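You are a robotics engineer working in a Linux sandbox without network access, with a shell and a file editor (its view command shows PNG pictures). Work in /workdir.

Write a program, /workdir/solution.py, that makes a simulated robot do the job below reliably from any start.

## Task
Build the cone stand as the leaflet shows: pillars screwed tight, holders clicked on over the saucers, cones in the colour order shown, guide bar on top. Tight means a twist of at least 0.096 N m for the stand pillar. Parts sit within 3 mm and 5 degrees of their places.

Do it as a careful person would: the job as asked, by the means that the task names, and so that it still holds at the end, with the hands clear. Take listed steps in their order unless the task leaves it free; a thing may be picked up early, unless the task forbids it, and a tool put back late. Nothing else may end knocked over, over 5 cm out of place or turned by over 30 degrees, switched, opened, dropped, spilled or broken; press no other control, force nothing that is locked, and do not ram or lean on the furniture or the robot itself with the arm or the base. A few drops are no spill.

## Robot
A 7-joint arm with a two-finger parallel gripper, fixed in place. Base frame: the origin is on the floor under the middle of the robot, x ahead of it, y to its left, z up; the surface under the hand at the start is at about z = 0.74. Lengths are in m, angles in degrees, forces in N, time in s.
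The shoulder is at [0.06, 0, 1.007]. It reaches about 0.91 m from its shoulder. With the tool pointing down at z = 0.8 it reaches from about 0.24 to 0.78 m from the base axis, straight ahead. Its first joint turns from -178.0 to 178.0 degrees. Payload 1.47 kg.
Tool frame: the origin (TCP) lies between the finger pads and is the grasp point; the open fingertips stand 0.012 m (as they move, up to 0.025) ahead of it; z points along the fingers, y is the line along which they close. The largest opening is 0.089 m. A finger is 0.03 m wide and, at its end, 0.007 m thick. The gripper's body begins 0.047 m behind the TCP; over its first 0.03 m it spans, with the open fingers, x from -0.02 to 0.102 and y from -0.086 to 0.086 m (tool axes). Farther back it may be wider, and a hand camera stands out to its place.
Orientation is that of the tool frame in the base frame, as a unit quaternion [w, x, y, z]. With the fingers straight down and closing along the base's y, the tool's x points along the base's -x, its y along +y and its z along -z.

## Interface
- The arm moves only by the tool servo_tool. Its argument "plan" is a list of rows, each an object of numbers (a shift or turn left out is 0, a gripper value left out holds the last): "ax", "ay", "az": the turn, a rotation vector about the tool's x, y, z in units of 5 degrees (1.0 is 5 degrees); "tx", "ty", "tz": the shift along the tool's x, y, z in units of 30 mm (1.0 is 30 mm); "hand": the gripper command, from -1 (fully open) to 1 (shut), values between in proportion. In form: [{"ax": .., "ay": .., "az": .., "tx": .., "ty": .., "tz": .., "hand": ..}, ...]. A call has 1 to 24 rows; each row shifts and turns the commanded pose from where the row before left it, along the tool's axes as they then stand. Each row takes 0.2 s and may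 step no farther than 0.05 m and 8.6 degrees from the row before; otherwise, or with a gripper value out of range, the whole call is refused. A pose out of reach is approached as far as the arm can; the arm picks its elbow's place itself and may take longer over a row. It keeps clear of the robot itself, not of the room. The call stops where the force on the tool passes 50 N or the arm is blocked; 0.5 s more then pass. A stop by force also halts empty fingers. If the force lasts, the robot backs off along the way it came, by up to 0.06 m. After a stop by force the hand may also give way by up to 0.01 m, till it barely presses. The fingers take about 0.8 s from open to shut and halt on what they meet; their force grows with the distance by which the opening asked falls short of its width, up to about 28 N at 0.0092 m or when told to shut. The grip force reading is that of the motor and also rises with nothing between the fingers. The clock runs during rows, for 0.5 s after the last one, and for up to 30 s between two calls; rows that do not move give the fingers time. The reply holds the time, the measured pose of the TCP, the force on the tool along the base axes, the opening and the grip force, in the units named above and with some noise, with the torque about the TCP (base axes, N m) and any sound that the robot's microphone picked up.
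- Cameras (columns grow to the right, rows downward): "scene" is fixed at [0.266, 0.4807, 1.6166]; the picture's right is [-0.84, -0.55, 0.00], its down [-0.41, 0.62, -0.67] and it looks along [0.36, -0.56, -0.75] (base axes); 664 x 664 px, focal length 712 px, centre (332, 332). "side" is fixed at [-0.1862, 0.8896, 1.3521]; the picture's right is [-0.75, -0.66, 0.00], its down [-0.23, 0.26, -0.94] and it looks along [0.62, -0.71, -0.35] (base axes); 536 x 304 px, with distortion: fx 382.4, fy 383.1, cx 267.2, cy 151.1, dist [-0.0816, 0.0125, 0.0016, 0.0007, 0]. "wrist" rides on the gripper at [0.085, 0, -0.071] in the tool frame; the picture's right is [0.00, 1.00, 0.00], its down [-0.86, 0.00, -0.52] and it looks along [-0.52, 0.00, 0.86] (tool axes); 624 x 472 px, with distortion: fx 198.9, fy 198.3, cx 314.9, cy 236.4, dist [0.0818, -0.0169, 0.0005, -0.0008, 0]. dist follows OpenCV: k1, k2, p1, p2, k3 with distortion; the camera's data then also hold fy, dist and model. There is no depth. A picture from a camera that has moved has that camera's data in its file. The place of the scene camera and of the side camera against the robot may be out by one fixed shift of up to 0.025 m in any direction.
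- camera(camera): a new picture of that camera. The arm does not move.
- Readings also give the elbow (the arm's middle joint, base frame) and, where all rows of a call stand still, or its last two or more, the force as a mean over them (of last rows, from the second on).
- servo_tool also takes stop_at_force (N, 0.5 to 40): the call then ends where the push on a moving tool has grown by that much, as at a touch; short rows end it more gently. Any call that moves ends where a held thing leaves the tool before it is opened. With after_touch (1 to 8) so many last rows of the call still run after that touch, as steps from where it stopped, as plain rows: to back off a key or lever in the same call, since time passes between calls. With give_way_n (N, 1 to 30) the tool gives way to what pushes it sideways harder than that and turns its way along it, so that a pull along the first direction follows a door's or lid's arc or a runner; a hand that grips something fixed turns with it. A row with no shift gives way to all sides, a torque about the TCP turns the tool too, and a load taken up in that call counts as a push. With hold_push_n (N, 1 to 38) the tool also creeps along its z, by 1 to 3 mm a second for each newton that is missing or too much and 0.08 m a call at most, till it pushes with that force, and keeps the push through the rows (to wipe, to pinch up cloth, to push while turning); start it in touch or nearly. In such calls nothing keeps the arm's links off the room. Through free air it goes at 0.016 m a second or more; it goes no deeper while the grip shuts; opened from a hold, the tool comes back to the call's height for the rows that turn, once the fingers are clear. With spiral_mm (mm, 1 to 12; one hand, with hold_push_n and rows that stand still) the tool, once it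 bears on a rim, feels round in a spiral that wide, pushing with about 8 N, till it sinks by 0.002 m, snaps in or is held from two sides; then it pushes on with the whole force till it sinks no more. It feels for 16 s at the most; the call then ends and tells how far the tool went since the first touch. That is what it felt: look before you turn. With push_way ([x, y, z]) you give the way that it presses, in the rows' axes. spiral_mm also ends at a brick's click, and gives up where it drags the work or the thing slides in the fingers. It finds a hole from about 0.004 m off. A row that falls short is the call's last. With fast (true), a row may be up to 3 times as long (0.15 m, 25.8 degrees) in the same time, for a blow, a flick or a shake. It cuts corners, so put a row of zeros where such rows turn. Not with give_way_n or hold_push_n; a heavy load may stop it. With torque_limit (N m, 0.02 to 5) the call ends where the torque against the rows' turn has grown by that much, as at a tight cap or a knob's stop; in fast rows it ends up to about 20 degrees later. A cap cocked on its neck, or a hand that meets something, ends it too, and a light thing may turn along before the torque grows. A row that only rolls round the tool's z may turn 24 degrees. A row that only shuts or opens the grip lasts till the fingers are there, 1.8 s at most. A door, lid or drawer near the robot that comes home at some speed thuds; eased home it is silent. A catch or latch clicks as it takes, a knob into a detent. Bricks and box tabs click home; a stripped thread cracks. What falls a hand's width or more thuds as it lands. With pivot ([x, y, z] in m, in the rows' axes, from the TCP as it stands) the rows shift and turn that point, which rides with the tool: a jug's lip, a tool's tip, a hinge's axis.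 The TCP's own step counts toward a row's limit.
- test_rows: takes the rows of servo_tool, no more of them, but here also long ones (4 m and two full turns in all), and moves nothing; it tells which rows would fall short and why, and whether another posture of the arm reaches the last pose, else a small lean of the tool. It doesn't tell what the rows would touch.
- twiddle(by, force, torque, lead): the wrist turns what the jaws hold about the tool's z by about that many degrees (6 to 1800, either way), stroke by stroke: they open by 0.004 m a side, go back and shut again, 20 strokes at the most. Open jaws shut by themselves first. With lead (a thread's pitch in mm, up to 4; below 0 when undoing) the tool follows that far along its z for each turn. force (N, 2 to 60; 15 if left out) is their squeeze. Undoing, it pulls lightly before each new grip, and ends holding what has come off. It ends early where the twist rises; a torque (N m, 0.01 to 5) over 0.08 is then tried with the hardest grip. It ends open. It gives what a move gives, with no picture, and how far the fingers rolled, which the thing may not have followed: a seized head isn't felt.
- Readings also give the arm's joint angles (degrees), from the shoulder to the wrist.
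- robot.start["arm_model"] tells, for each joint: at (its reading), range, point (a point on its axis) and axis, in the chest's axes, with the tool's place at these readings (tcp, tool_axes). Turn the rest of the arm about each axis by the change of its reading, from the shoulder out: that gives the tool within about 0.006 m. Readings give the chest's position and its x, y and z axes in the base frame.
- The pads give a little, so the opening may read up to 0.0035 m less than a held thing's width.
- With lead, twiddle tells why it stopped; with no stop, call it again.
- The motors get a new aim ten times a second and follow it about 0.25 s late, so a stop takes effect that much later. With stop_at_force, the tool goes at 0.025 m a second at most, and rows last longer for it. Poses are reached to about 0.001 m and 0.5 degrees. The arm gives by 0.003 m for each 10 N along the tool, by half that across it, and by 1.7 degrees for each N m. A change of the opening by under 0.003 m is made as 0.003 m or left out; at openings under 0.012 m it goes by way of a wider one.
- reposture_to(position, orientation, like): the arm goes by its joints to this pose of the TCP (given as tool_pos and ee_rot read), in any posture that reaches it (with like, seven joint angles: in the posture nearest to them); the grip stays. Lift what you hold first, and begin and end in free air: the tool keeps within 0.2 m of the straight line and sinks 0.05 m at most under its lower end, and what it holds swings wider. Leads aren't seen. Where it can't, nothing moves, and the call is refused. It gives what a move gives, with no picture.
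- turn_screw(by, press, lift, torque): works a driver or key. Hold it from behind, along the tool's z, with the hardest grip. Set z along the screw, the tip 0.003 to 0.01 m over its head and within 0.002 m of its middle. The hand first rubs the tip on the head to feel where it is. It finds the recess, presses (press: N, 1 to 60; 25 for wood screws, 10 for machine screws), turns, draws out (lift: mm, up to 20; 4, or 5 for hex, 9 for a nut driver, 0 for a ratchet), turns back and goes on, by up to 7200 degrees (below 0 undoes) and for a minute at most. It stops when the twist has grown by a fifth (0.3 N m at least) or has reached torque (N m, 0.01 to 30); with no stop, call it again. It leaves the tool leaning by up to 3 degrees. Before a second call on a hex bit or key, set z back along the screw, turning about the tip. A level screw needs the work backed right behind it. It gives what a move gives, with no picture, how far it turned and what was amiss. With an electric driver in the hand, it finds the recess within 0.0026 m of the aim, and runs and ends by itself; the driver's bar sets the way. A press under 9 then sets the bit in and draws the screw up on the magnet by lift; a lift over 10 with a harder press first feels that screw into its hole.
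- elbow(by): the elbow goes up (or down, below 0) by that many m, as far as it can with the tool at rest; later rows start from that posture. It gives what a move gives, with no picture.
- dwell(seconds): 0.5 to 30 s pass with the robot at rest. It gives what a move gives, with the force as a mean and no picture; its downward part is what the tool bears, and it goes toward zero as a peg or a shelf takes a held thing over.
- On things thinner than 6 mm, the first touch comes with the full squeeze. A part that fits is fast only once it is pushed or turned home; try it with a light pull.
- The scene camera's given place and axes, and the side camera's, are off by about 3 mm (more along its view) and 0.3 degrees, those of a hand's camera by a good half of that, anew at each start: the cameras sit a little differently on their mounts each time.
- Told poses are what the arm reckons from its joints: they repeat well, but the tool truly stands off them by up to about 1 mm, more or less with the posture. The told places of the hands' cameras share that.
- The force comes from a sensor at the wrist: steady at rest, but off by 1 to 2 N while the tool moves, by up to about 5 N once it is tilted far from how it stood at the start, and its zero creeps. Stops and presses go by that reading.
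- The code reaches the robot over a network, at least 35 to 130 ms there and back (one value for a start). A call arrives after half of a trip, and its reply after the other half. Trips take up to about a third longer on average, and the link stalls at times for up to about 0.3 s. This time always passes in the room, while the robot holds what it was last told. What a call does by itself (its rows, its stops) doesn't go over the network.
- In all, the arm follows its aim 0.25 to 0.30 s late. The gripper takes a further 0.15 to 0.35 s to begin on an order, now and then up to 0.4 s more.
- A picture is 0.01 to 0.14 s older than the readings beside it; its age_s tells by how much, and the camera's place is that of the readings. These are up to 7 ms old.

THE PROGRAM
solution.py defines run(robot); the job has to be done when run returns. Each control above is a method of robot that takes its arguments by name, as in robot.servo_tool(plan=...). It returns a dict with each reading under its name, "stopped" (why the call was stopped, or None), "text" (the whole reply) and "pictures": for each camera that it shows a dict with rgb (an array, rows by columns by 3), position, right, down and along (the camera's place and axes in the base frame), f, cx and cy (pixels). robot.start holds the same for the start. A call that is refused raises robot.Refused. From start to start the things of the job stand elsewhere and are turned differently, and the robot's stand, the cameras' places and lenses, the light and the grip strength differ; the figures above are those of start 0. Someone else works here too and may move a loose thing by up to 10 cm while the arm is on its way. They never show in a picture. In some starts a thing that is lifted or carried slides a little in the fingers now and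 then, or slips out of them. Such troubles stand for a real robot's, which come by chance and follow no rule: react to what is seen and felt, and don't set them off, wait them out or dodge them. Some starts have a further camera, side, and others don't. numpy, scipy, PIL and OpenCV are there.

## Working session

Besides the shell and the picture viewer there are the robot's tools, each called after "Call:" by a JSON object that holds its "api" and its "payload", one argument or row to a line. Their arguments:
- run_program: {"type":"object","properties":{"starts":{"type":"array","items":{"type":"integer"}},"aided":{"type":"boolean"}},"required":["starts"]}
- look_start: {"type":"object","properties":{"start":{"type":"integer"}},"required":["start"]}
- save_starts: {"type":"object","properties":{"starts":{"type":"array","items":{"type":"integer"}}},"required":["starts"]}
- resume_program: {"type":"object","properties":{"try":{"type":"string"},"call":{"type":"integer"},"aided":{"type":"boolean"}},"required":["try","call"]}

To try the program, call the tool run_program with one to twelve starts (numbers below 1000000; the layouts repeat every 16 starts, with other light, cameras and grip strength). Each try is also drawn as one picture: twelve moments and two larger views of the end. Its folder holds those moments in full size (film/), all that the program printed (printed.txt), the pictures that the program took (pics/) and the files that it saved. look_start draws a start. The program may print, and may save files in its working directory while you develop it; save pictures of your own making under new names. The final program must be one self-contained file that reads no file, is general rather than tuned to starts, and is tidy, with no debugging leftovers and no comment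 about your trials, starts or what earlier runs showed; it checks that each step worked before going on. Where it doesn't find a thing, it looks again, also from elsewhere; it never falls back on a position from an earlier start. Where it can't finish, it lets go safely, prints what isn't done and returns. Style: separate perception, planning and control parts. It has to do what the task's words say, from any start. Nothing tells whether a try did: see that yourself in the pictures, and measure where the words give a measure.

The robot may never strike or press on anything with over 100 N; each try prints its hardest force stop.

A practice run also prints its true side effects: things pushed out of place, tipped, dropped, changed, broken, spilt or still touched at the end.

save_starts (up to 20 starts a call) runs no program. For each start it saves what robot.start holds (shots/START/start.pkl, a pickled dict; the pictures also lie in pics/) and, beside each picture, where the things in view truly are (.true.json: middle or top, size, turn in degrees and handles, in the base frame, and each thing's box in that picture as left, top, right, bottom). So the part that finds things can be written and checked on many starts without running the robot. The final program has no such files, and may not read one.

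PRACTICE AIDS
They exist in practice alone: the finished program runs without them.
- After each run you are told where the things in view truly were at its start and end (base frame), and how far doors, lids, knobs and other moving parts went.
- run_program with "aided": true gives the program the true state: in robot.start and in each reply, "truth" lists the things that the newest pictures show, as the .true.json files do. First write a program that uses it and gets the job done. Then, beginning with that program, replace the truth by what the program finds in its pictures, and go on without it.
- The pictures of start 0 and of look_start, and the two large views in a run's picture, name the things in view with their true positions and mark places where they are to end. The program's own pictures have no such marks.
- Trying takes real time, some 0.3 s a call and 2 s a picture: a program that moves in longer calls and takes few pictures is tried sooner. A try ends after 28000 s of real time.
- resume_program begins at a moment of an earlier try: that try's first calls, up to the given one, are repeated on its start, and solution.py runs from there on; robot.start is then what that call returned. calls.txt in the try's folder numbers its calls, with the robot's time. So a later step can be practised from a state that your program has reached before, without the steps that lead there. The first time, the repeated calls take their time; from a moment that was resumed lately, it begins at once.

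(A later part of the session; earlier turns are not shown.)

```bash
cd /workdir; sed -n 381,720p src/d_perception.py
```

```text
def best_fit(thing, trials, views, others, is_possible=lambda copy: True):
    """Fits copies of a thing from trials of (pose, prior, reaches); the first is favoured."""
    others = [other for other in others if other is not thing]
    copies = [Thing(thing.kind, frame, slack=thing.slack) for frame, _, _ in trials]
    for copy, (_, prior, reaches) in zip(copies, trials):
        fit({copy: prior}, views, others, reaches)
    return max(copies, key=lambda copy: copy.support * (1.2 if copy is copies[0] else is_possible(copy)))


def in_sight(thing, view):
    return view.project(apply(thing.pose, thing.kind.solids[0].edge_points))[1].mean()


def bare_rim(thing, view, others):
    """How much of a thing's rim has bare ground just inside it: overall, and on the worst side."""
    pieces = [piece for piece in outline(thing, view, others, False) if piece[0] == thing.kind.colour]
    if not pieces or thing.kind.colour == "plain":
        return 0.0, 0.0
    _, points, _, outward, rim = pieces[0]
    inner, outer = (view.project(apply(thing.pose, points + depth * unit(outward)))[0]
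                    for depth in (-0.005, 0.008))
    bare = sample(view.likely["table"] + view.likely["wood"], inner)
    if thing.kind.colour == "white":  # white outside of the rim is as wrong
        bare = np.maximum(bare, sample(view.likely["white"], outer))
    sides = by_sides(unit(outer - inner)) * rim[:, None]
    return bare @ rim / (rim.sum() + 3), (bare @ sides / (sides.sum(axis=0) + 2)).max()


def is_shown(thing, view, others):
    """Whether a view from near by shows the thing at its pose."""
    rows = measure_edges(thing, view, outline(thing, view, others), FINE[-1])
    match = confirmed_share(rows, thing.pose)
    if thing.kind.colour in CONE_COLOURS + ("plain",):  # their rims take on the ground's colour
        return match > (0.15 if thing.kind.colour == "plain" else 0.12)
    return match > (0.15 if thing.kind.plate else 0.085) and bare_rim(thing, view, others)[1] < 0.5


def wall_contrast(saucer, view):
    """How unevenly a saucer's upper side is shaded from its middle outwards: its hollow shows a wall."""
    top = 0.0 if saucer.attitude == "upturned" else 0.012
    rings = np.array([lathe((radius, top), sides=24) for radius in np.arange(0.015, 0.0261, 0.001)])
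    pixels, seen = view.project(apply(saucer.pose, rings))
    shades = np.log(sample(view.contrast[..., 2], pixels) + 4)
    spans = np.ptp(shades, axis=0)[seen.all(axis=0)]
    return np.percentile(spans, 70) if len(spans) > 6 else None


def pin_support(pillar, views, others):
    """How well the views bear out a pillar's pin at the end where its pose has it."""
    pieces = [[piece for piece in outline(pillar, view, others) if piece[1][:, 2].min() > 0.16]
              for view in views]
    rows = np.vstack([measure_edges(pillar, view, some, FINE[1]) for view, some in zip(views, pieces)])
    return rows[:, 1].sum() / (len(rows) + 5)


def turned_over(part):
    """A part like this one, with its body in the same place but its ends swapped."""
    height = part.kind.solids[0].corners[:, 2].max()
    return Thing(part.kind, part.pose @ shift(z=height) @ turn("x", 180), slack=part.slack)


def best_views(thing, views, count=4):
    """The views that show the thing from nearest by."""
    seeing = [view for view in views if in_sight(thing, view) > 0.3]
    return sorted(seeing, key=lambda view: np.linalg.norm(view.pose[:3, 3] - thing.middle))[:count]


def clashes(thing, others):
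    """Whether the thing would take up the same room as one of the others."""
    middle = thing.kind.solids[0].corners.mean(axis=0)
    core = apply(thing.pose, np.vstack([middle, (thing.kind.solids[0].corners + middle) / 2]))
    return any(other.kind.solids[0].gap(apply(inverse(other.pose), core)).min() < -0.002
               for other in others if other.kind.colour != "wood" or thing.kind.colour == "wood")


def level_under(point, things):
    """The height of the table, a board or the base under a point."""
    spot = np.array([point[0], point[1], TABLE + 0.004])
    plates = [thing.kind.solids[0] for thing in things if thing.kind.plate and thing.gap(spot) < 0]
    return TABLE + max((plate.corners[:, 2].max() for plate in plates), default=0.0)


def laid_flat(thing, level):
    """The pose nearest to the thing's in which it rests on a level surface."""
    swing = min((tilt - thing.tilt for tilt in thing.kind.level_tilts), key=abs)
    hinge = unit(np.cross(UP, thing.pose[:3, 2])) * np.radians(swing)
    frame = pose(thing.middle, cv2.Rodrigues(hinge)[0] @ thing.pose[:3, :3]) @ pose(-thing.kind.middle)
    return shift(z=level - apply(frame, thing.kind.corners)[:, 2].min()) @ frame


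def propped_poses(saucer, things):
    """The poses nearest to a saucer's in which it leans on the edge of a board or of the base."""
    radius, foot = saucer.kind.corners[:, 0].max(), saucer.pose[:3, 3]
    for plate in (thing for thing in things if thing.kind.plate):
        solid = plate.kind.solids[0]
        gaps = solid.normals @ apply(inverse(plate.pose), foot) + solid.offsets
        side = np.argmax(gaps - np.abs(solid.normals[:, 2]))
        if -0.005 < gaps[side] < radius:
            tilt = np.arctan2(solid.corners[:, 2].max(), max(gaps[side], 0) + radius)
            downhill = bearing(plate.pose[:3, :3] @ solid.normals[side])
            yield (shift(*foot[:2], TABLE + radius * np.sin(tilt)) @ turn("z", downhill)
                   @ turn("y", np.degrees(tilt)))


def settle(thing, views, others):
    """Takes the thing to rest on what is under it, unless the views speak against that."""
    level = level_under(thing.middle, others) if thing.kind.loose else TABLE
    flat = Thing(thing.kind, laid_flat(thing, level), slack=FLAT)
    corners = apply(flat.pose, thing.kind.corners) + 0.004 * UP
    sunk = thing.kind.loose and any(other.gap(corners).min() < -0.002
                                    for other in others if not other.kind.loose)
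    rests = [flat] if abs(flat.middle[2] - thing.middle[2]) < 0.006 and not sunk else []
    if thing.kind.name == "saucer":
        rests += [Thing(thing.kind, frame, slack=(0.0005, 1.0)) for frame in propped_poses(thing, others)]
    for rest in rests:
        fit({rest: resting_stiffness(rest)}, views, others, reaches=(0.003, 0.002, 0.001, 0.001))
    best = max(rests, key=lambda rest: rest.match, default=thing)
    if best.match > 0.9 * thing.match or not thing.kind.loose:
        thing.pose, thing.match, thing.slack = best.pose, best.match, best.slack


def find(kind, count, slices, known, earlier=()):
    """Up to count things of a kind, apart from the known things. Earlier poses serve as hints."""
    seeds = [(1.0, rest, place) for rest, place in search(kind, slices, 2 * count + 1)]
    if kind.name == "pillar":
        seeds += [(1.4, kind.rests[0], board.pose @ shift(*peg))
                  for board in known if board.kind.name == "pillar board" for peg in PEGS]
    starts = [(favour, Thing(kind, place @ turn("z", flip) @ rest.frame, slack=rest.slack), known)
              for favour, rest, place in seeds for flip in rest.flips]
    unmounted = [thing for thing in known if thing.seat is None]  # a part may sit over mounted ones
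    starts += [(1.1, Thing(kind, thing.pose, slack=thing.slack), unmounted) for thing in earlier]
    trials = []
    for favour, thing, rivals in starts:
        views = best_views(thing, slices.views)
        if views and not clashes(thing, rivals):
            fit({thing: resting_stiffness(thing)}, views, known)
            if thing.match > kind.least_match and not clashes(thing, rivals):
                trials.append((favour * thing.match, thing, views))
    found = []
    for _, thing, views in sorted(trials, key=lambda trial: -trial[0]):
        if len(found) < count and not clashes(thing, found):
            settle(thing, views, known)
            found.append(thing)
    return found


def lettering_in_front(base, views):
    """Whether the base's lettering lies along its frame's -y edge rather than along its +y edge."""
    strip = np.dstack(np.meshgrid(np.arange(-0.1, 0.1, 0.001), np.arange(0.041, 0.048, 0.001), [BASE_TOP]))
    ink = []
    for side in (-1, 1):
        wiggles = []
        for view in best_views(base, views):
            pixels, seen = view.project(apply(base.pose, strip * (1, side, 1)))
            shades = np.log(sample(view.contrast[..., 2], pixels) + 4)
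            wiggles.append(np.abs(shades[:, 2:] - shades[:, :-2])[seen[:, 2:] & seen[:, :-2]])
        ink.append(np.median(np.concatenate(wiggles)))
    return ink[0] > ink[1]


def read_colour_order(leaflet, views):
    """The cones' colours from left to right in the leaflet's drawing of the finished stand."""
    panel = np.dstack(np.meshgrid(np.arange(0.005, 0.097, 0.001), np.arange(0.04, 0.095, 0.001), [0.0]))
    amounts = np.zeros((len(CONE_COLOURS),) + panel.shape[:2])
    for view in views:
        pixels, seen = view.project(apply(leaflet.pose @ LEAFLET_FACE, panel))
        if seen.all():
            amounts += [sample(view.likely[colour], pixels) for colour in CONE_COLOURS]
    columns = ndimage.gaussian_filter1d(amounts.sum(axis=1), 4, axis=1)
    places = columns.argmax(axis=1)
    if columns.max(axis=1).min() < 3 or np.diff(np.sort(places)).min() < 10:
        return None
    return [CONE_COLOURS[k] for k in np.argsort(places)]


class Scene:
    """What is known of the things on the table and in the hand."""

    def __init__(self):
        self.things = []
        self.held = self.in_tool = self.as_grasped = None
        self.doubted = []  # places at which a thing seemed to be gone
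        self.bare_table = self.cloth_height = np.zeros((len(GRID_X), len(GRID_Y)))

    def one(self, name):
        return next((thing for thing in self.things if thing.kind.name == name), None)

    def loose(self, name):
        return [thing for thing in self.things if thing.kind.name == name and thing.seat is None]

    def mounted(self, name=None):
        return [thing for thing in self.things
                if thing.seat is not None and name in (None, thing.kind.name)]

    def missing(self):
        return [kind.name for kind in KINDS.values()
                if sum(thing.kind is kind for thing in self.things) < kind.count]

    def take_stock(self, views, hints=()):
        """Finds anew every thing that is neither mounted nor held; hints are places to try too."""
        slices, known = Slices(views), []
        held = [self.held] if self.held else []
        for kind in KINDS.values():
            count = kind.count - sum(thing.kind is kind for thing in self.mounted() + held)
            earlier = [thing for thing in self.loose(kind.name) if thing is not self.held]
            likely = earlier + [hint for hint in hints if hint.kind is kind]
            found = find(kind, count, slices, known, likely) if count else []
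            if held and kind.loose:  # what it hides is taken to be still there
                found = (found + [thing for thing in earlier if not clashes(thing, found)])[:count]
            if earlier and not kind.loose:
                for thing in found:
                    turned = earlier[0].pose[:3, 0] @ thing.pose[:3, 0] < 0 and kind.plate
                    earlier[0].pose = thing.pose @ turn("z", 180 * turned)
                found = earlier
            known += found
            if kind.name == "base":
                self.follow_base()
                known += self.mounted()
        self.things = known + held
        self.bare_table = slices.at("table", 0.0) > 0.3
        self.cloth_height = np.max([height * (slices.at("cloth", height) > 0.5)
                                    for height in (0.012, 0.026, 0.04, 0.055)], axis=0)

    def calibrate(self, views):
        """Fits the camera's mount on the large flat things, and tells the base's front."""
        plates = [thing for thing in self.things if thing.kind.plate]
        for _ in range(2):
            for thing in plates:
                thing.pose = laid_flat(thing, TABLE)
            priors = {thing: resting_stiffness(thing) for thing in plates}
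            fit(priors, views, self.things, calibrate=True)
        base = self.one("base")
        if not lettering_in_front(base, views):
            base.pose = base.pose @ turn("z", 180)

    def follow_base(self):
        for thing in self.mounted():
            thing.pose = self.one("base").pose @ thing.seat

    def doubt(self, thing):
        """Notes that a thing seems gone; False if it seemed so before and was found there again."""
        first = all(np.linalg.norm(thing.middle - place) > 0.005 for place in self.doubted)
        self.doubted.append(thing.middle)
        return first

    def moved_part(self, view):
        """A loose part whose place now shows bare ground, or None."""
        for part in self.things:
            if part.kind.loose and part.seat is None and part is not self.held:
                if bare_rim(part, view, self.things)[0] > 0.85 and self.doubt(part):
                    return part
        return None

    def adopt(self, thing, fitted, view):
        """Gives a thing its fitted pose, unless the view leaves a doubt that it is still there."""
        others = [other for other in self.things if other is not thing]
        if not is_shown(fitted, view, others) and self.doubt(thing):
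            return False
        thing.pose, thing.match = fitted.pose, fitted.match
        return True

    def track_base(self, views):
        """Fits the base anew from close views; False if the last one does not show it there."""
        base = self.one("base")
        trial = base.pose, resting_stiffness(base, 0.005, 10.0), COARSE
        shown = self.adopt(base, best_fit(base, [trial], views, self.things), views[-1])
        self.follow_base()
        return shown

    def refine(self, part, views):
        """Fits a loose part anew from close views; False if the last one does not show it there."""
        height, tilt = np.minimum(part.slack, (0.0015, 6.0))
        frames = [part.pose] + [shift(*offset) @ part.pose for offset in lathe((0.005, 0), sides=4)]
        trials = [(frame, stiffness(frame, (0.003, 0.003, height), (tilt, tilt, 8.0)), FINE)
                  for frame in frames]
        return self.adopt(part, best_fit(part, trials, views, self.things), views[-1])

    def tell_ends(self, part, views):
        """Swaps a part's ends if close views show that they were mixed up; True if it did."""
        swapped, others = turned_over(part), [thing for thing in self.things if thing is not part]
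        if part.kind.name == "saucer":
            contrast = wall_contrast(part, views[-1])
            wrong = contrast is not None and (contrast > HOLLOW_CONTRAST) == (part.attitude == "upturned")
        else:
            wrong = (part.kind.name == "pillar" and part.attitude == "lying"
                     and pin_support(swapped, views, others) > 1.5 * pin_support(part, views, others) + 0.03)
        if wrong:
            part.pose = swapped.pose
        return wrong

    def confirm_seated(self, part, seat, view):
        """Whether a part that was let go is seen on its seat, rather than beside or over it."""
        seated = self.one("base").pose @ seat
        trial = seated, stiffness(seated, (0.0015, 0.0015, 0.0005), (0.5, 0.5, 1.0)), FINE
        best = best_fit(part, [trial], [view], self.things)
        part.match, part.slack = best.match, (0.003, 6.0)
        others = [other for other in self.things if other is not part]
        return is_shown(best, view, others) and distance(best.pose, seated) < 0.004

    def grasp(self, part, tool):
        """Notes a part as held; the pads have centred it and squared it up between them."""
        frame = inverse(tool) @ part.pose @ pose(part.kind.middle)
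        way = frame[:3, 0 if part.kind.name == "bar" else 2]
        if abs(way[1]) < 0.7:
            swing = np.cross(way, unit(way * (1, 0, 1)))
        else:
            swing = np.cross(way, (0, np.sign(way[1]), 0))
        centred = pose(frame[:3, 3] * (1, 0, 1), cv2.Rodrigues(swing)[0] @ frame[:3, :3])
        self.held = part
        self.in_tool = self.as_grasped = centred @ pose(-part.kind.middle)

    def release(self, tool):
        self.held.pose = tool @ self.in_tool
        self.held = None

    def note_sag(self, tool, sag):
        """The held part has been felt to hang that much lower than was thought."""
        self.in_tool = inverse(tool) @ shift(z=-sag) @ tool @ self.in_tool

    def track_held(self, view):
        """Checks the held part's pose in the tool: it can slide and swing between the pads."""
        held, tool = self.held, view.tool
        pads = shift(z=fingertip_reach(view.opening) - 0.008)
        slips = [shift(x=-0.004), shift(x=0.004)] + [shift(z=z) for z in (0.004, 0.009, 0.016, 0.024)]
        slips += [pads @ turn("y", angle) @ inverse(pads) for angle in (-8, 8)]
        frame = tool @ self.in_tool
        firm = stiffness(frame, (0.0003, 0.0003, 0.0003), (0.2, 0.3, 0.2), tool)
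        slack = stiffness(frame, (0.003, 0.0003, 0.004), (0.5, 6.0, 0.5), tool)
        trials = [(frame, firm, FINE[2:]), (frame, slack, COARSE), (frame, slack, FINE)]
        trials += [(tool @ slip @ self.in_tool, slack, FINE) for slip in slips]
        least_depth = apply(self.as_grasped, held.kind.middle)[2] - 0.0015  # it cannot slide upwards
        best = best_fit(held, trials, [view], self.things,
                        lambda copy: apply(inverse(tool), copy.middle)[2] > least_depth)
        held.pose, held.match, held.support = best.pose, best.match, best.support
        self.in_tool = inverse(tool) @ held.pose
```

```bash
cd /workdir; cat src/e_planning.py
```

```text
# ======================================================================================
# Planning
# ======================================================================================

LEAST_GAP = 0.0012
TRAVEL_GAP = 0.018
SEAT_HEIGHTS = {"pillar": BASE_TOP, "saucer": BASE_TOP, "holder": 0.020, "cone": 0.020,
                "bar": BASE_TOP + PILLAR_SHOULDER}
ENTRY_HEIGHTS = {"pillar": STUD_TOP, "saucer": SPINDLE_TOP, "holder": SPINDLE_TOP, "cone": 0.070,
                 "bar": BASE_TOP + PILLAR_LENGTH}


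def family(kind):
    return kind.name.split()[-1]


@dataclass(eq=False)
class Grip:
    """A way to hold a part: its pose in the tool, and its width between the pads."""
    in_tool: np.ndarray
    width: float
    cost: float
    mounts: bool = False  # fit for putting the part on the base
    stands: bool = False  # fit for standing the part on its foot


def across(height, lean, offset, depth, width):
    """A part's pose in the tool with its axis across the closing direction.

    The axis leans that much from the fingers; its point at that height lies at that
    offset from the middle of the pads and at that depth behind the fingertips.
    """
    return shift(offset, 0, fingertip_reach(width) - depth) @ turn("y", 180 + lean) @ shift(z=-height)


def by_corner(height, lean, bite, width):
    """Like across, for a lying part: the lower corner of the pads passes its axis by bite."""
    corner = -0.015 * np.sign(np.sin(np.radians(2 * lean)))
    return (shift(corner, 0, fingertip_reach(width)) @ turn("y", 180 + lean)
            @ shift(-bite * np.sign(lean), 0, -height))


def both_ways(*values):
    return sorted({sign * value for value in values for sign in (1, -1)})


def side_grips(height, width, depths):
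    """Grips for a round part that lies on its side."""
    return [Grip(across(height, lean, offset, depth, width), width,
                 40 * (max(depths) - depth) + 25 * abs(offset) + abs(abs(lean) - 50) / 150 + 0.1 * (lean > 0),
                 stands=abs(lean) <= 62)
            for lean in both_ways(42, 52, 62, 80, 96, 112, 126, 140) for offset in both_ways(0, 0.007)
            for depth in depths]


@functools.lru_cache(maxsize=None)
def grips_for(name, attitude):
    leans, upright = both_ways(0, 7, 13, 20), attitude == "upright"
    if name == "saucer" and not upright:
        return [Grip(across(height, 180 + lean, 0.013 * np.sign(lean), 0.002, 0.058), 0.058,
                     150 * (0.007 - height) + abs(abs(lean) - 50) / 100)
                for lean in both_ways(0, 38, 42, 50, 56, 62) for height in (0.004, 0.0055, 0.007)]
    if name == "saucer":
        return [Grip(across(0.012, lean, offset, depth, 0.058), 0.058,
                     150 * (0.009 - depth) + 30 * abs(offset) + abs(lean) / 40, True, True)
                for lean in leans for offset in both_ways(0, 0.007) for depth in (0.006, 0.0075, 0.009)]
    if name == "holder" and upright:
        return [Grip(across(0.05, lean, offset, 0.024, 0.029), 0.029,
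                     30 * abs(offset) + abs(lean) / 30, abs(lean) <= 20, True)
                for lean in leans + both_ways(35) for offset in both_ways(0, 0.005)]
    if name == "holder":
        lengthwise = [Grip(shift(offset, 0, fingertip_reach(0.05) - depth) @ turn("x", 90) @ shift(z=-0.025),
                           0.05, 0.5 + 60 * (0.008 - depth) + 25 * abs(offset))
                      for offset in both_ways(0, 0.007) for depth in (-0.004, 0.002, 0.008)]
        return side_grips(0.027, 0.031, (0.004, 0.007, 0.011)) + lengthwise
    if name == "cone" and upright:
        return [Grip(across(0.066, lean, 0, 0.006, 0.045), 0.045, abs(lean) / 30, abs(lean) <= 30, True)
                for lean in leans + both_ways(30, 40, 50)]
    if name == "cone":
        return side_grips(0.06, 0.047, (0.005, 0.01, 0.016))
    if name == "pillar" and upright:
        return [Grip(across(0.145, lean, 0, 0.025, 0.017), 0.017, abs(lean) / 15, True, True)
                for lean in leans + both_ways(30)]
    if name == "pillar":
        return [Grip(by_corner(height, lean, bite, 0.018), 0.018,
                     150 * (0.007 - bite) + 5 * abs(height - 0.105), abs(lean) < 55, abs(lean) < 65)
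                for lean in both_ways(42, 50, 60, 75, 89) for height in (0.065, 0.085, 0.105, 0.125)
                for bite in (0.004, 0.007)]
    return [Grip(across(0.008, lean, 0, depth, 0.02), 0.02, 80 * (0.011 - depth) + abs(lean) / 20, True)
            for lean in leans for depth in (0.006, 0.008, 0.011)]


def spins_of(thing):
    """The turns about its own axis that leave a part as it is, for the fingers."""
    if thing.kind.name == "bar":
        return 0, 180
    return range(0, 360, 60 if thing.kind.name == "pillar" and thing.attitude == "upright" else 15)


def squared_up(thing):
    """The thing's pose; for a round one, spun so that its y axis is level."""
    if not thing.kind.round:
        return thing.pose
    axis = thing.pose[:3, 2]
    lean = axis if thing.tilt > 1 else thing.middle - SHOULDER
    return pose(thing.pose[:3, 3]) @ turn("z", bearing(lean)) @ turn("y", thing.tilt if thing.tilt > 1 else 0)


def spun_like(part, frame):
    """The part's pose, spun about its own axis to come nearest to the given frame."""
    if part.kind.round:
        swing = np.cross(frame[:3, 2], part.pose[:3, 2])
        return pose(part.pose[:3, 3], cv2.Rodrigues(swing)[0] @ frame[:3, :3])
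    return min((part.pose @ turn("z", spin) for spin in spins_of(part)),
               key=lambda spun: np.linalg.norm(rotation_between(frame, spun)))


def on_table(kind, spot, heading, tilt):
    """The pose in which a part touches the table under its middle at that spot."""
    frame = pose(spot) @ turn("z", heading) @ turn("y", tilt) @ pose(-kind.middle)
    return shift(z=TABLE - apply(frame, kind.corners)[:, 2].min()) @ frame


def carried_spheres(kind, in_tool):
    """Spheres that cover a held part, in the tool frame; a pillar gets room to slide down."""
    sizes = np.ptp(kind.corners, axis=0)
    longest = np.argmax(sizes)
    shares = np.linspace(-0.55 if kind.name == "pillar" else -0.45, 0.45, 2 + int(sizes.max() / 0.018))
    steps = np.outer(shares, sizes * np.eye(3)[longest])
    radius = np.sort(sizes)[1] / 2 + 0.002
    if kind.name == "saucer":
        steps, radius = lathe((0.008, 0), (0.022, 0), sides=12), 0.0105
    return np.c_[apply(in_tool, kind.middle + steps), np.full(len(steps), radius)]


@dataclass
class Move:
    """Take a part in a grip and bring it to its seat, or to a better resting pose."""
    part: Thing
    grip: Grip
    pick: np.ndarray
    opening: float
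    seat: np.ndarray
    resting_goals: callable  # gives resting poses with their costs; None if the part goes to its seat
    goals: tuple  # what it gave
    cost: float
    origin: np.ndarray = None  # where the part lay when it was taken
    failures: int = 0


class Planner:
    def __init__(self, scene):
        self.scene = scene
        self.setbacks = []  # tool poses at which something went wrong

    # ----- clearances -----

    def gaps(self, tools, spheres, skip=()):
        """For each tool pose, the least gap to the ground and to the other things."""
        arm, _, spare, _ = arm_posture(tools)
        centres = np.einsum("nij,sj->nsi", tools[:, :3, :3], spheres[:, :3]) + tools[:, None, :3, 3]
        centres = np.concatenate([centres, arm[..., :3]], axis=1)
        radii = np.r_[spheres[:, 3], arm[0, :, 3]]
        ground = np.where(spare > LEAST_SPARE, (centres[..., 2] - radii).min(axis=1) - TABLE, -1.0)
        things = np.full(len(tools), 0.05)
        for thing in self.scene.things:
            live = np.flatnonzero(np.minimum(ground, things) > 0)
            if thing in skip or thing is self.scene.held or not len(live):
                continue
            local = apply(inverse(thing.pose), centres[live])
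            low, high = thing.kind.corners.min(axis=0), thing.kind.corners.max(axis=0)
            near = np.maximum(low - local, local - high).max(axis=-1) - radii < 0.03
            gap = np.full(near.shape, np.inf)
            gap[near] = np.min([solid.gap(local[near]) for solid in thing.kind.solids], axis=0)
            least = ground if thing.kind.colour == "wood" else things
            least[live] = np.minimum(least[live], (gap - radii).min(axis=1))
        return ground, things

    def cloth_depth(self, tools, spheres):
        centres = np.einsum("nij,sj->nsi", tools[:, :3, :3], spheres[:, :3]) + tools[:, None, :3, 3]
        cells = (centres[..., 1::-1] - (GRID_Y[0], GRID_X[0])) / CELL
        heights = sample(np.float32(self.scene.cloth_height), cells)
        return np.where(heights > 0, TABLE + heights - centres[..., 2] + spheres[:, 3], 0).max(axis=1).clip(0)

    def costs(self, tools, width, opening, part):
        """How awkward each tool pose is, with the fingers anywhere from width to opening."""
        tools = np.array(tools)
        lean = np.degrees(np.arccos(np.clip(-tools[:, 2, 2], -1, 1)))
        costs = np.full(len(tools), np.inf)
        raised = arm_posture(shift(z=0.04) @ tools)
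        usable = np.flatnonzero((lean < 66) & (raised.spare > PLANNED_SPARE)
                                & (np.abs(raised.last_joint) < LAST_JOINT_RANGE))
        if len(usable):
            tools = tools[usable]
            spheres = np.vstack([hand_spheres(opening), finger_spheres(round(width, 3))])
            ground, things = self.gaps(tools, spheres, [part])
            cost = (0.4 * np.exp(-ground.clip(0) / 0.002) + 3 * np.exp(-things.clip(0) / 0.004)
                    + 25 * self.cloth_depth(tools, spheres) + (lean[usable] / 70) ** 2
                    + raised.strain[usable])
            for setback in self.setbacks:
                cost += 1.5 * np.exp(-np.sum(np.square((tools - setback)[:, :3] / (0.4, 0.4, 0.2, 0.03)), axis=(1, 2)))
            costs[usable] = np.where(np.minimum(ground, things) > LEAST_GAP, cost, np.inf)
        return costs

    # ----- picking and placing -----

    def picks(self, part, grips):
        """For each grip, the best (cost, tool pose, opening) at which to take the part."""
        frames = np.array([squared_up(part) @ turn("z", spin) for spin in spins_of(part)])
        best = {}
        for width in {grip.width for grip in grips}:
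            group = [grip for grip in grips if grip.width == width]
            tools = np.array([frames @ inverse(grip.in_tool) for grip in group])
            sideways = np.abs(tools[..., 2, 1])
            for play, extra in ((0.02, 0.0), (0.011, 0.4)):
                costs = self.costs(tools.reshape(-1, 4, 4), width, width + play, part).reshape(sideways.shape)
                for grip, row, poses in zip(group, costs + extra + 1.5 * sideways, tools):
                    if row.min() < best.get(grip, (np.inf,))[0]:
                        best[grip] = (row.min(), poses[row.argmin()], width + play)
        return best

    def best_goal(self, part, grip, in_tool, goals, extras, near=None):
        """The least awkward end pose for a part in a grip, as (cost, pose); near is a tool pose to keep to."""
        tools = np.array(goals) @ inverse(in_tool)
        costs = self.costs(tools, grip.width, grip.width + 0.012, part) + extras
        if near is not None:
            costs += np.linalg.norm((tools - near)[:, :3] * (0.5, 0.5, 0.5, 3), axis=(1, 2))
        return costs.min(), goals[costs.argmin()]

    def goal_of(self, move, near=None):
        """Where the held part is to end, as it now sits in the fingers; None if there is no room."""
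        goals, extras = move.goals or self.seat_goals(move.part, move.seat)
        for drop in (0.0, 0.003, 0.007) if goals else ():  # it may be let go a little early
            cost, goal = self.best_goal(move.part, move.grip, self.scene.in_tool, shift(z=drop) @ goals,
                                        extras, near)
            if np.isfinite(cost):
                return shift(z=-drop) @ goal
        return None

    def seat_goals(self, part, seat):
        spins = (0, 180) if part.kind.name == "bar" else range(0, 360, 15)
        return [self.scene.one("base").pose @ seat @ turn("z", spin) for spin in spins], 0.0

    def free_spots(self, part, count=3):
        """Places on the bare table with room all round, not far from the part."""
        room = ndimage.distance_transform_edt(ndimage.binary_closing(self.scene.bare_table, iterations=2)) * CELL
        spots = []
        for radius, azimuth in itertools.product(np.arange(0.3, 0.62, 0.04), range(-70, 71, 7)):
            spot = around_shoulder(radius, azimuth, TABLE)[:3, 3]
            cell = np.round((spot[:2] - (GRID_X[0], GRID_Y[0])) / CELL).astype(int)
            if 0 <= cell[0] < len(GRID_X) and 0 <= cell[1] < len(GRID_Y):
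                column = spot + np.outer((0.004, 0.015, 0.05), UP)
                clear = min([room[tuple(cell)]] + [thing.gap(column).min() for thing in self.scene.things
                                                   if thing is not part])
                if clear > part.kind.radius + 0.012:
                    away = np.linalg.norm(spot - part.middle)
                    spots.append((8 * max(0.11 - clear, 0) + 0.8 * away + 2 * abs(radius - 0.42), spot))
        chosen = []
        for cost, spot in sorted(spots, key=lambda entry: entry[0]):
            if len(chosen) < count and all(np.linalg.norm(spot - other) > 0.1 for _, other in chosen):
                chosen.append((cost, spot))
        return chosen

    def standing_goals(self, part):
        entries = [(pose(spot) @ turn("z", spin), cost)
                   for cost, spot in self.free_spots(part) for spin in range(0, 360, 30)]
        return [goal for goal, _ in entries], np.array([cost for _, cost in entries])

    def tipped_goals(self, part):
        """Poses on its edge from which a flat part falls onto its foot when it is let go."""
        entries = [(on_table(part.kind, spot, heading, tilt) @ turn("z", spin), cost + tilt / 40)
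                   for cost, spot in self.free_spots(part, 2) for heading in range(0, 360, 30)
                   for tilt in (68, 72, 76) for spin in (0, 180)]
        return [goal for goal, _ in entries], np.array([cost for _, cost in entries])

    def flat_goals(self, part):
        """Poses on the free table, with the same side up as now."""
        tilt = min(part.kind.level_tilts, key=lambda tilt: abs(tilt - part.tilt))
        entries = [(on_table(part.kind, spot, heading, tilt) @ turn("z", spin), cost)
                   for cost, spot in self.free_spots(part) for heading in range(0, 360, 30)
                   for spin in (0, 180)]
        return [goal for goal, _ in entries], np.array([cost for _, cost in entries])

    def lying_goals(self, part):
        """Poses on the side from which the part can be stood up next."""
        grips = [grip for grip in grips_for(family(part.kind), "lying") if grip.stands]
        entries = []
        for (cost, spot), heading in itertools.product(self.free_spots(part, 2), range(0, 360, 45)):
            frame = on_table(part.kind, spot, heading, part.kind.level_tilts[1])
            tools = [frame @ turn("z", spin) @ inverse(grip.in_tool)
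                     for grip in grips[::5] for spin in (0, 180)]
            cost += self.costs(tools, grips[0].width, grips[0].width + 0.02, part).min()
            entries += [(frame @ turn("z", spin), cost) for spin in range(0, 360, 45)]
        return [goal for goal, _ in entries], np.array([cost for _, cost in entries])

    def ways_on(self, part):
        """What may be done with a part next, as (toll, which grips suit, its resting goals)."""
        ways = [(0.0, lambda grip: grip.mounts, None),
                (1.5, lambda grip: grip.stands, self.standing_goals)]
        if part.kind.name == "saucer" and part.attitude != "upright":
            ways = [(1.5, lambda grip: True, self.tipped_goals), (7.0, lambda grip: True, self.flat_goals)]
        elif part.attitude != "upright" and part.kind.name != "bar":
            ways.append((3.7, lambda grip: True, self.lying_goals))
        return ways

    def goals_after_failure(self, move):
        """Where a held part is to go now. After two failures it is put down, to be taken anew."""
        part = move.part
        if move.failures % 3 != 2:
            return move.resting_goals and move.resting_goals(part)
        if part.kind.name == "pillar" and move.grip.stands:
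            return self.standing_goals(part)
        return [move.origin @ turn("z", spin) for spin in (0, 180)], 0.0

    def plan(self, part, seat):
        """The next move that brings a part towards its seat, or None."""
        picks = self.picks(part, grips_for(family(part.kind), part.attitude))
        ranked = sorted(picks, key=lambda grip: picks[grip][0] + grip.cost)
        best = None
        for toll, suits, resting_goals in self.ways_on(part):
            goals = None
            for grip in filter(suits, ranked):
                cost = toll + grip.cost + picks[grip][0]
                if best and cost >= best.cost:
                    break
                goals = goals or (resting_goals(part) if resting_goals else self.seat_goals(part, seat))
                if not goals[0]:
                    break
                cost += self.best_goal(part, grip, grip.in_tool, *goals)[0]
                if cost < (best.cost if best else np.inf):
                    best = Move(part, grip, *picks[grip][1:], seat, resting_goals,
                                resting_goals and goals, cost)
        return best

    def screwing_pose(self, pillar):
        """The tool straight over a pillar, with the last joint in the middle of its range."""
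        top = pose(pillar.pose[:3, 3]) @ turn("z", bearing(pillar.middle - SHOULDER) + 180)
        return top @ inverse(across(0.145, 0, 0, 0.025, 0.017))

    def press_pose(self, seated, holder):
        """A tool pose with the shut fingertips bearing on the middle of a seated holder's top."""
        top = pose(apply(seated, (0, 0, 0.05)))
        ways = [(lean, offset) for lean in both_ways(0, 6, 12, 18, 24)
                for offset in ((-0.007, 0, 0.007) if lean == 0 else (0.015 * np.sign(lean),))]
        entries = [(top @ turn("z", spin) @ inverse(across(0, lean, offset, 0, 0)), abs(lean) / 30 + 30 * abs(offset))
                   for lean, offset in ways for spin in range(0, 360, 15)]
        costs = self.costs([tool for tool, _ in entries], 0, 0, holder) + [cost for _, cost in entries]
        return entries[costs.argmin()][0] if np.isfinite(costs.min()) else None

    # ----- travel -----

    def clearance(self, tools, spheres):
        return np.minimum(*self.gaps(tools, spheres)) - self.cloth_depth(tools, spheres)

    def detours(self, start, goal):
        """Ways up, across and down, as (cost, stops), the cheapest first."""
        options = []
        for height in np.arange(min(start[2, 3], goal[2, 3]), 1.2, 0.02):
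            ends = [lifted(end, height) for end in (start, goal)]
            for inward, straighten in itertools.product((1.0, 0.62, 0.52, 0.42, 0.32), (False, True)):
                vias = [drawn_in(end, max(height, end[2, 3]), inward, straighten) for end in ends]
                stops = [start, ends[0], *vias, ends[1], goal]
                cost = sum(map(distance, stops, stops[1:])) + 0.4 * straighten + 0.5 * height
                if self.scene.held:  # it is carried low, and not along the table's edge
                    cost += 4 * height + 3 * max(0.36 - min(via[0, 3] for via in vias), 0)
                options.append((cost, stops))
        return sorted(options, key=lambda option: option[0])

    def route(self, start, goal, opening):
        """Legs of tool poses on the cheapest clear way from start to goal, or None."""
        spheres, ends = hand_spheres(opening), np.array([start, goal])
        if self.scene.held:
            spheres = np.vstack([spheres, carried_spheres(self.scene.held.kind, self.scene.in_tool)])
        end_gaps = self.clearance(ends, spheres).clip(-0.012) - 0.001
        best, least = None, np.inf
        for cost, stops in self.detours(start, goal):
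            if cost >= least:
                break
            legs = [sweep(a, b) for a, b in zip(stops, stops[1:])]
            poses = np.array([stops[1]] + legs[1] + legs[2] + legs[3])
            if (np.abs(np.diff(arm_posture(poses).last_joint)) < 40).all():
                ranges = np.linalg.norm(poses[:, None, :3, 3] - ends[:, :3, 3], axis=2)
                needed = (end_gaps + 0.15 * ranges).min(axis=1).clip(None, TRAVEL_GAP / 3)
                gaps = np.where(ranges[:, 0] < 0.002, TRAVEL_GAP, self.clearance(poses, spheres))
                cost += 0.1 * np.square(1 - gaps.clip(None, TRAVEL_GAP) / TRAVEL_GAP).sum()
                if (gaps > needed).all() and cost < least:
                    best, least = [leg for leg in legs if leg], cost
        return best


def lifted(tool, height):
    """The pose raised straight up towards a height, as far as the arm reaches."""
    rise = max(height - tool[2, 3], 0)
    poses = np.tile(tool, (2 + int(rise / 0.005), 1, 1))
    poses[:, 2, 3] += np.linspace(0, rise, len(poses))
    spare = arm_posture(poses).spare
    return poses[np.cumprod(spare[1:] > min(spare[0], PLANNED_SPARE)).sum()]


def drawn_in(tool, height, radius, straighten):
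    """The pose at that height, drawn in to at most that far from the shoulder's axis."""
    own_radius, azimuth, _, twist, *swing = polar(tool)
    return from_polar(min(own_radius, radius), azimuth, height, twist, *np.multiply(swing, not straighten))


def polar(tool):
    """Radius and azimuth about the shoulder, height, and twist and swing against that azimuth."""
    outward = tool[:2, 3] - SHOULDER[:2]
    local = turn("z", -bearing(outward))[:3, :3] @ tool[:3, :3]
    swing = unit(np.cross(-UP, local[:, 2])) * np.radians(angle_between(-UP, local[:, 2]))
    twist = bearing(cv2.Rodrigues(-swing)[0] @ local[:, 0])
    return np.array([np.linalg.norm(outward), bearing(outward), tool[2, 3], twist, *swing])


def from_polar(radius, azimuth, height, twist, *swing):
    lean = pose(rotation=cv2.Rodrigues(np.array(swing))[0])
    return around_shoulder(radius, azimuth, height) @ lean @ pointing(twist)


def sweep(start, goal):
    """Poses from start (left out) to goal, on a way that keeps the arm's posture."""
    first, last = polar(start), polar(goal)
    change = np.abs(last - first)
    way = np.linalg.norm([change[0], np.radians(change[1]) * max(first[0], last[0]), change[2]])
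    angle = abs(last[1] - first[1] + last[3] - first[3]) + np.degrees(np.linalg.norm(change[4:]))
    angle += change[1] * max(np.linalg.norm(first[4:]), np.linalg.norm(last[4:]))
    count = int(np.ceil(max(way / 0.028, angle / 7.0) - 1e-3))
    return [from_polar(*step) for step in np.linspace(first, last, count + 1)[1:]]
```

```bash
cd /workdir; cat src/f_control.py
```

```text
# ======================================================================================
# Control
# ======================================================================================

ROW_KEYS = ("tx", "ty", "tz", "ax", "ay", "az")
ROW_UNITS = np.r_[[0.030] * 3, np.radians([5.0] * 3)]
MOST_ROWS = 24
MOST_TWIST = 30.0
PRESS_FORCES = (15.0, 22.0, 28.0, 33.0, 38.0, 38.0)
LAST_SHOVE = 0.004  # of the arm's give, for some 12 N more


class Trouble(Exception):
    """A step did not go as planned."""


class Moved(Trouble):
    """A thing is no longer where it was seen."""


def stepwise(start, poses, stride):
    """The poses, with more put in between so that no row is longer than stride or turns too far."""
    steps = []
    for goal in poses:
        angle = np.degrees(np.linalg.norm(rotation_between(start, goal)))
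        count = int(np.ceil(max(distance(start, goal) / stride, angle / 8.0, 1e-6)))
        steps += [blend(start, goal, (k + 1) / count) for k in range(count)]
        start = goal
    return steps


def row_between(a, b):
    step = np.r_[apply(inverse(a), b[:3, 3]), rotation_between(a, b)] / ROW_UNITS
    return dict(zip(ROW_KEYS, map(float, step)))


class Arm:
    """Moves the tool and the fingers, and takes the wrist camera's pictures."""

    def __init__(self, robot):
        self.robot = robot
        self.note(robot.start)
        self.camera = Camera(robot.start["pictures"]["wrist"], self.tool)

    def note(self, reply):
        w, x, y, z = reply["ee_rot"]
        self.tool = pose(reply["tool_pos"], Rotation.from_quat((x, y, z, w)).as_matrix())
        self.opening, self.joints = reply["width"], reply["joint angles"]
        self.text = reply.get("text", "")
        self.stopped = reply.get("stopped") or ("out of reach" if "out of reach" in self.text else None)
        return self.stopped

    def servo(self, rows, **options):
        return self.note(self.robot.servo_tool(plan=rows, **options))

    def view(self):
        picture = self.robot.camera(camera="wrist")["pictures"]["wrist"]
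        return View(self.camera, picture, self.tool[:3, 3], self.opening)

    def is_twisted(self):
        """Whether the upper arm has drifted round its own axis, as it does when it stands upright."""
        return abs(self.joints[2]) > MOST_TWIST

    def reposture(self, tool):
        """Goes to a pose in free air with the elbow up."""
        x, y, z, w = map(float, Rotation.from_matrix(tool[:3, :3]).as_quat())
        like = [float(bearing(tool[:3, 3] - SHOULDER)), -10, 0, 110, 0, 50, 0]
        self.note(self.robot.reposture_to(position=tool[:3, 3].tolist(), orientation=[w, x, y, z],
                                          like=like))

    def follow(self, poses, stride=0.04, **options):
        """Moves through the poses; returns why it was stopped, or None."""
        steps = stepwise(self.tool, poses, stride)
        for first in range(0, len(steps), MOST_ROWS - 2):
            chunk = stepwise(self.tool, steps[first:first + MOST_ROWS - 2], 0.045)[:MOST_ROWS]
            if self.servo(list(map(row_between, [self.tool] + chunk, chunk)), **options):
                break
        return self.stopped

    def move(self, poses, stride=0.04):
        if self.follow(poses, stride):
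            raise Trouble("a move was stopped: " + self.stopped)

    def align(self, goal):
        """Moves to a pose nearby and corrects what is left over."""
        for _ in range(3):
            miss = np.linalg.norm(((self.tool - goal)[:3, 3] * (1, 1, 0.3)))
            if miss < 0.0006 and np.abs(rotation_between(self.tool, goal)).max() < np.radians(0.35):
                break
            self.move([goal], 0.015)

    def lower(self, goal, force=4.0):
        """Goes gently to a pose, but no farther than a touch; returns the height still left."""
        self.follow([goal], 0.003, stop_at_force=force)
        return self.tool[2, 3] - goal[2, 3]

    def peck(self, goal):
        """Comes down towards a pose afresh from a little higher; returns the height still left."""
        self.rise(0.007)
        self.align(shift(z=self.tool[2, 3] - goal[2, 3]) @ goal)
        return self.lower(goal)

    def rise(self, height):
        """Goes straight up by that much, or as far as the arm reaches."""
        self.move([lifted(self.tool, self.tool[2, 3] + height)], 0.012)

    def open_to(self, opening):
        self.servo([{"hand": float(np.clip(1 - 2 * opening / OPEN, -1, 1))}])

    def shut(self):
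        self.open_to(0.0)

    def push(self, force, rows):
        """Pushes straight down with a steady force, giving way to the sides."""
        down = [float(value) for value in -self.tool[2, :3]]
        self.servo([{}] * rows, hold_push_n=force, push_way=down, give_way_n=1.0)

    def press(self):
        """Pushes down ever harder till something snaps in, then eases off; True if it snapped."""
        for force in PRESS_FORCES:
            self.push(force, 12)
            if "snap" in self.text:
                break
        else:
            self.follow([shift(z=-LAST_SHOVE) @ self.tool], 0.0005)
        snapped = "snap" in self.text
        self.push(1.0, 8)
        return snapped

    def is_set_to_roll(self):
        """Whether the tool points straight down, with room in the last joint to either side."""
        return angle_between(self.tool[:3, 2], -UP) < 1.5 and abs(self.joints[6]) < 60

    def screw(self, angle, torque):
        """Turns the thing between the jaws, up to a torque; returns how far, and if it is tight."""
        self.note(self.robot.twiddle(by=angle, force=15, torque=torque,
                                     lead=THREAD_PITCH * float(np.sign(angle))))
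        rolled = re.search(r"fingers rolled: (-?[\d.]+)", self.text)
        return abs(float(rolled[1])) if rolled else 0.0, "rose to the torque" in self.text
```

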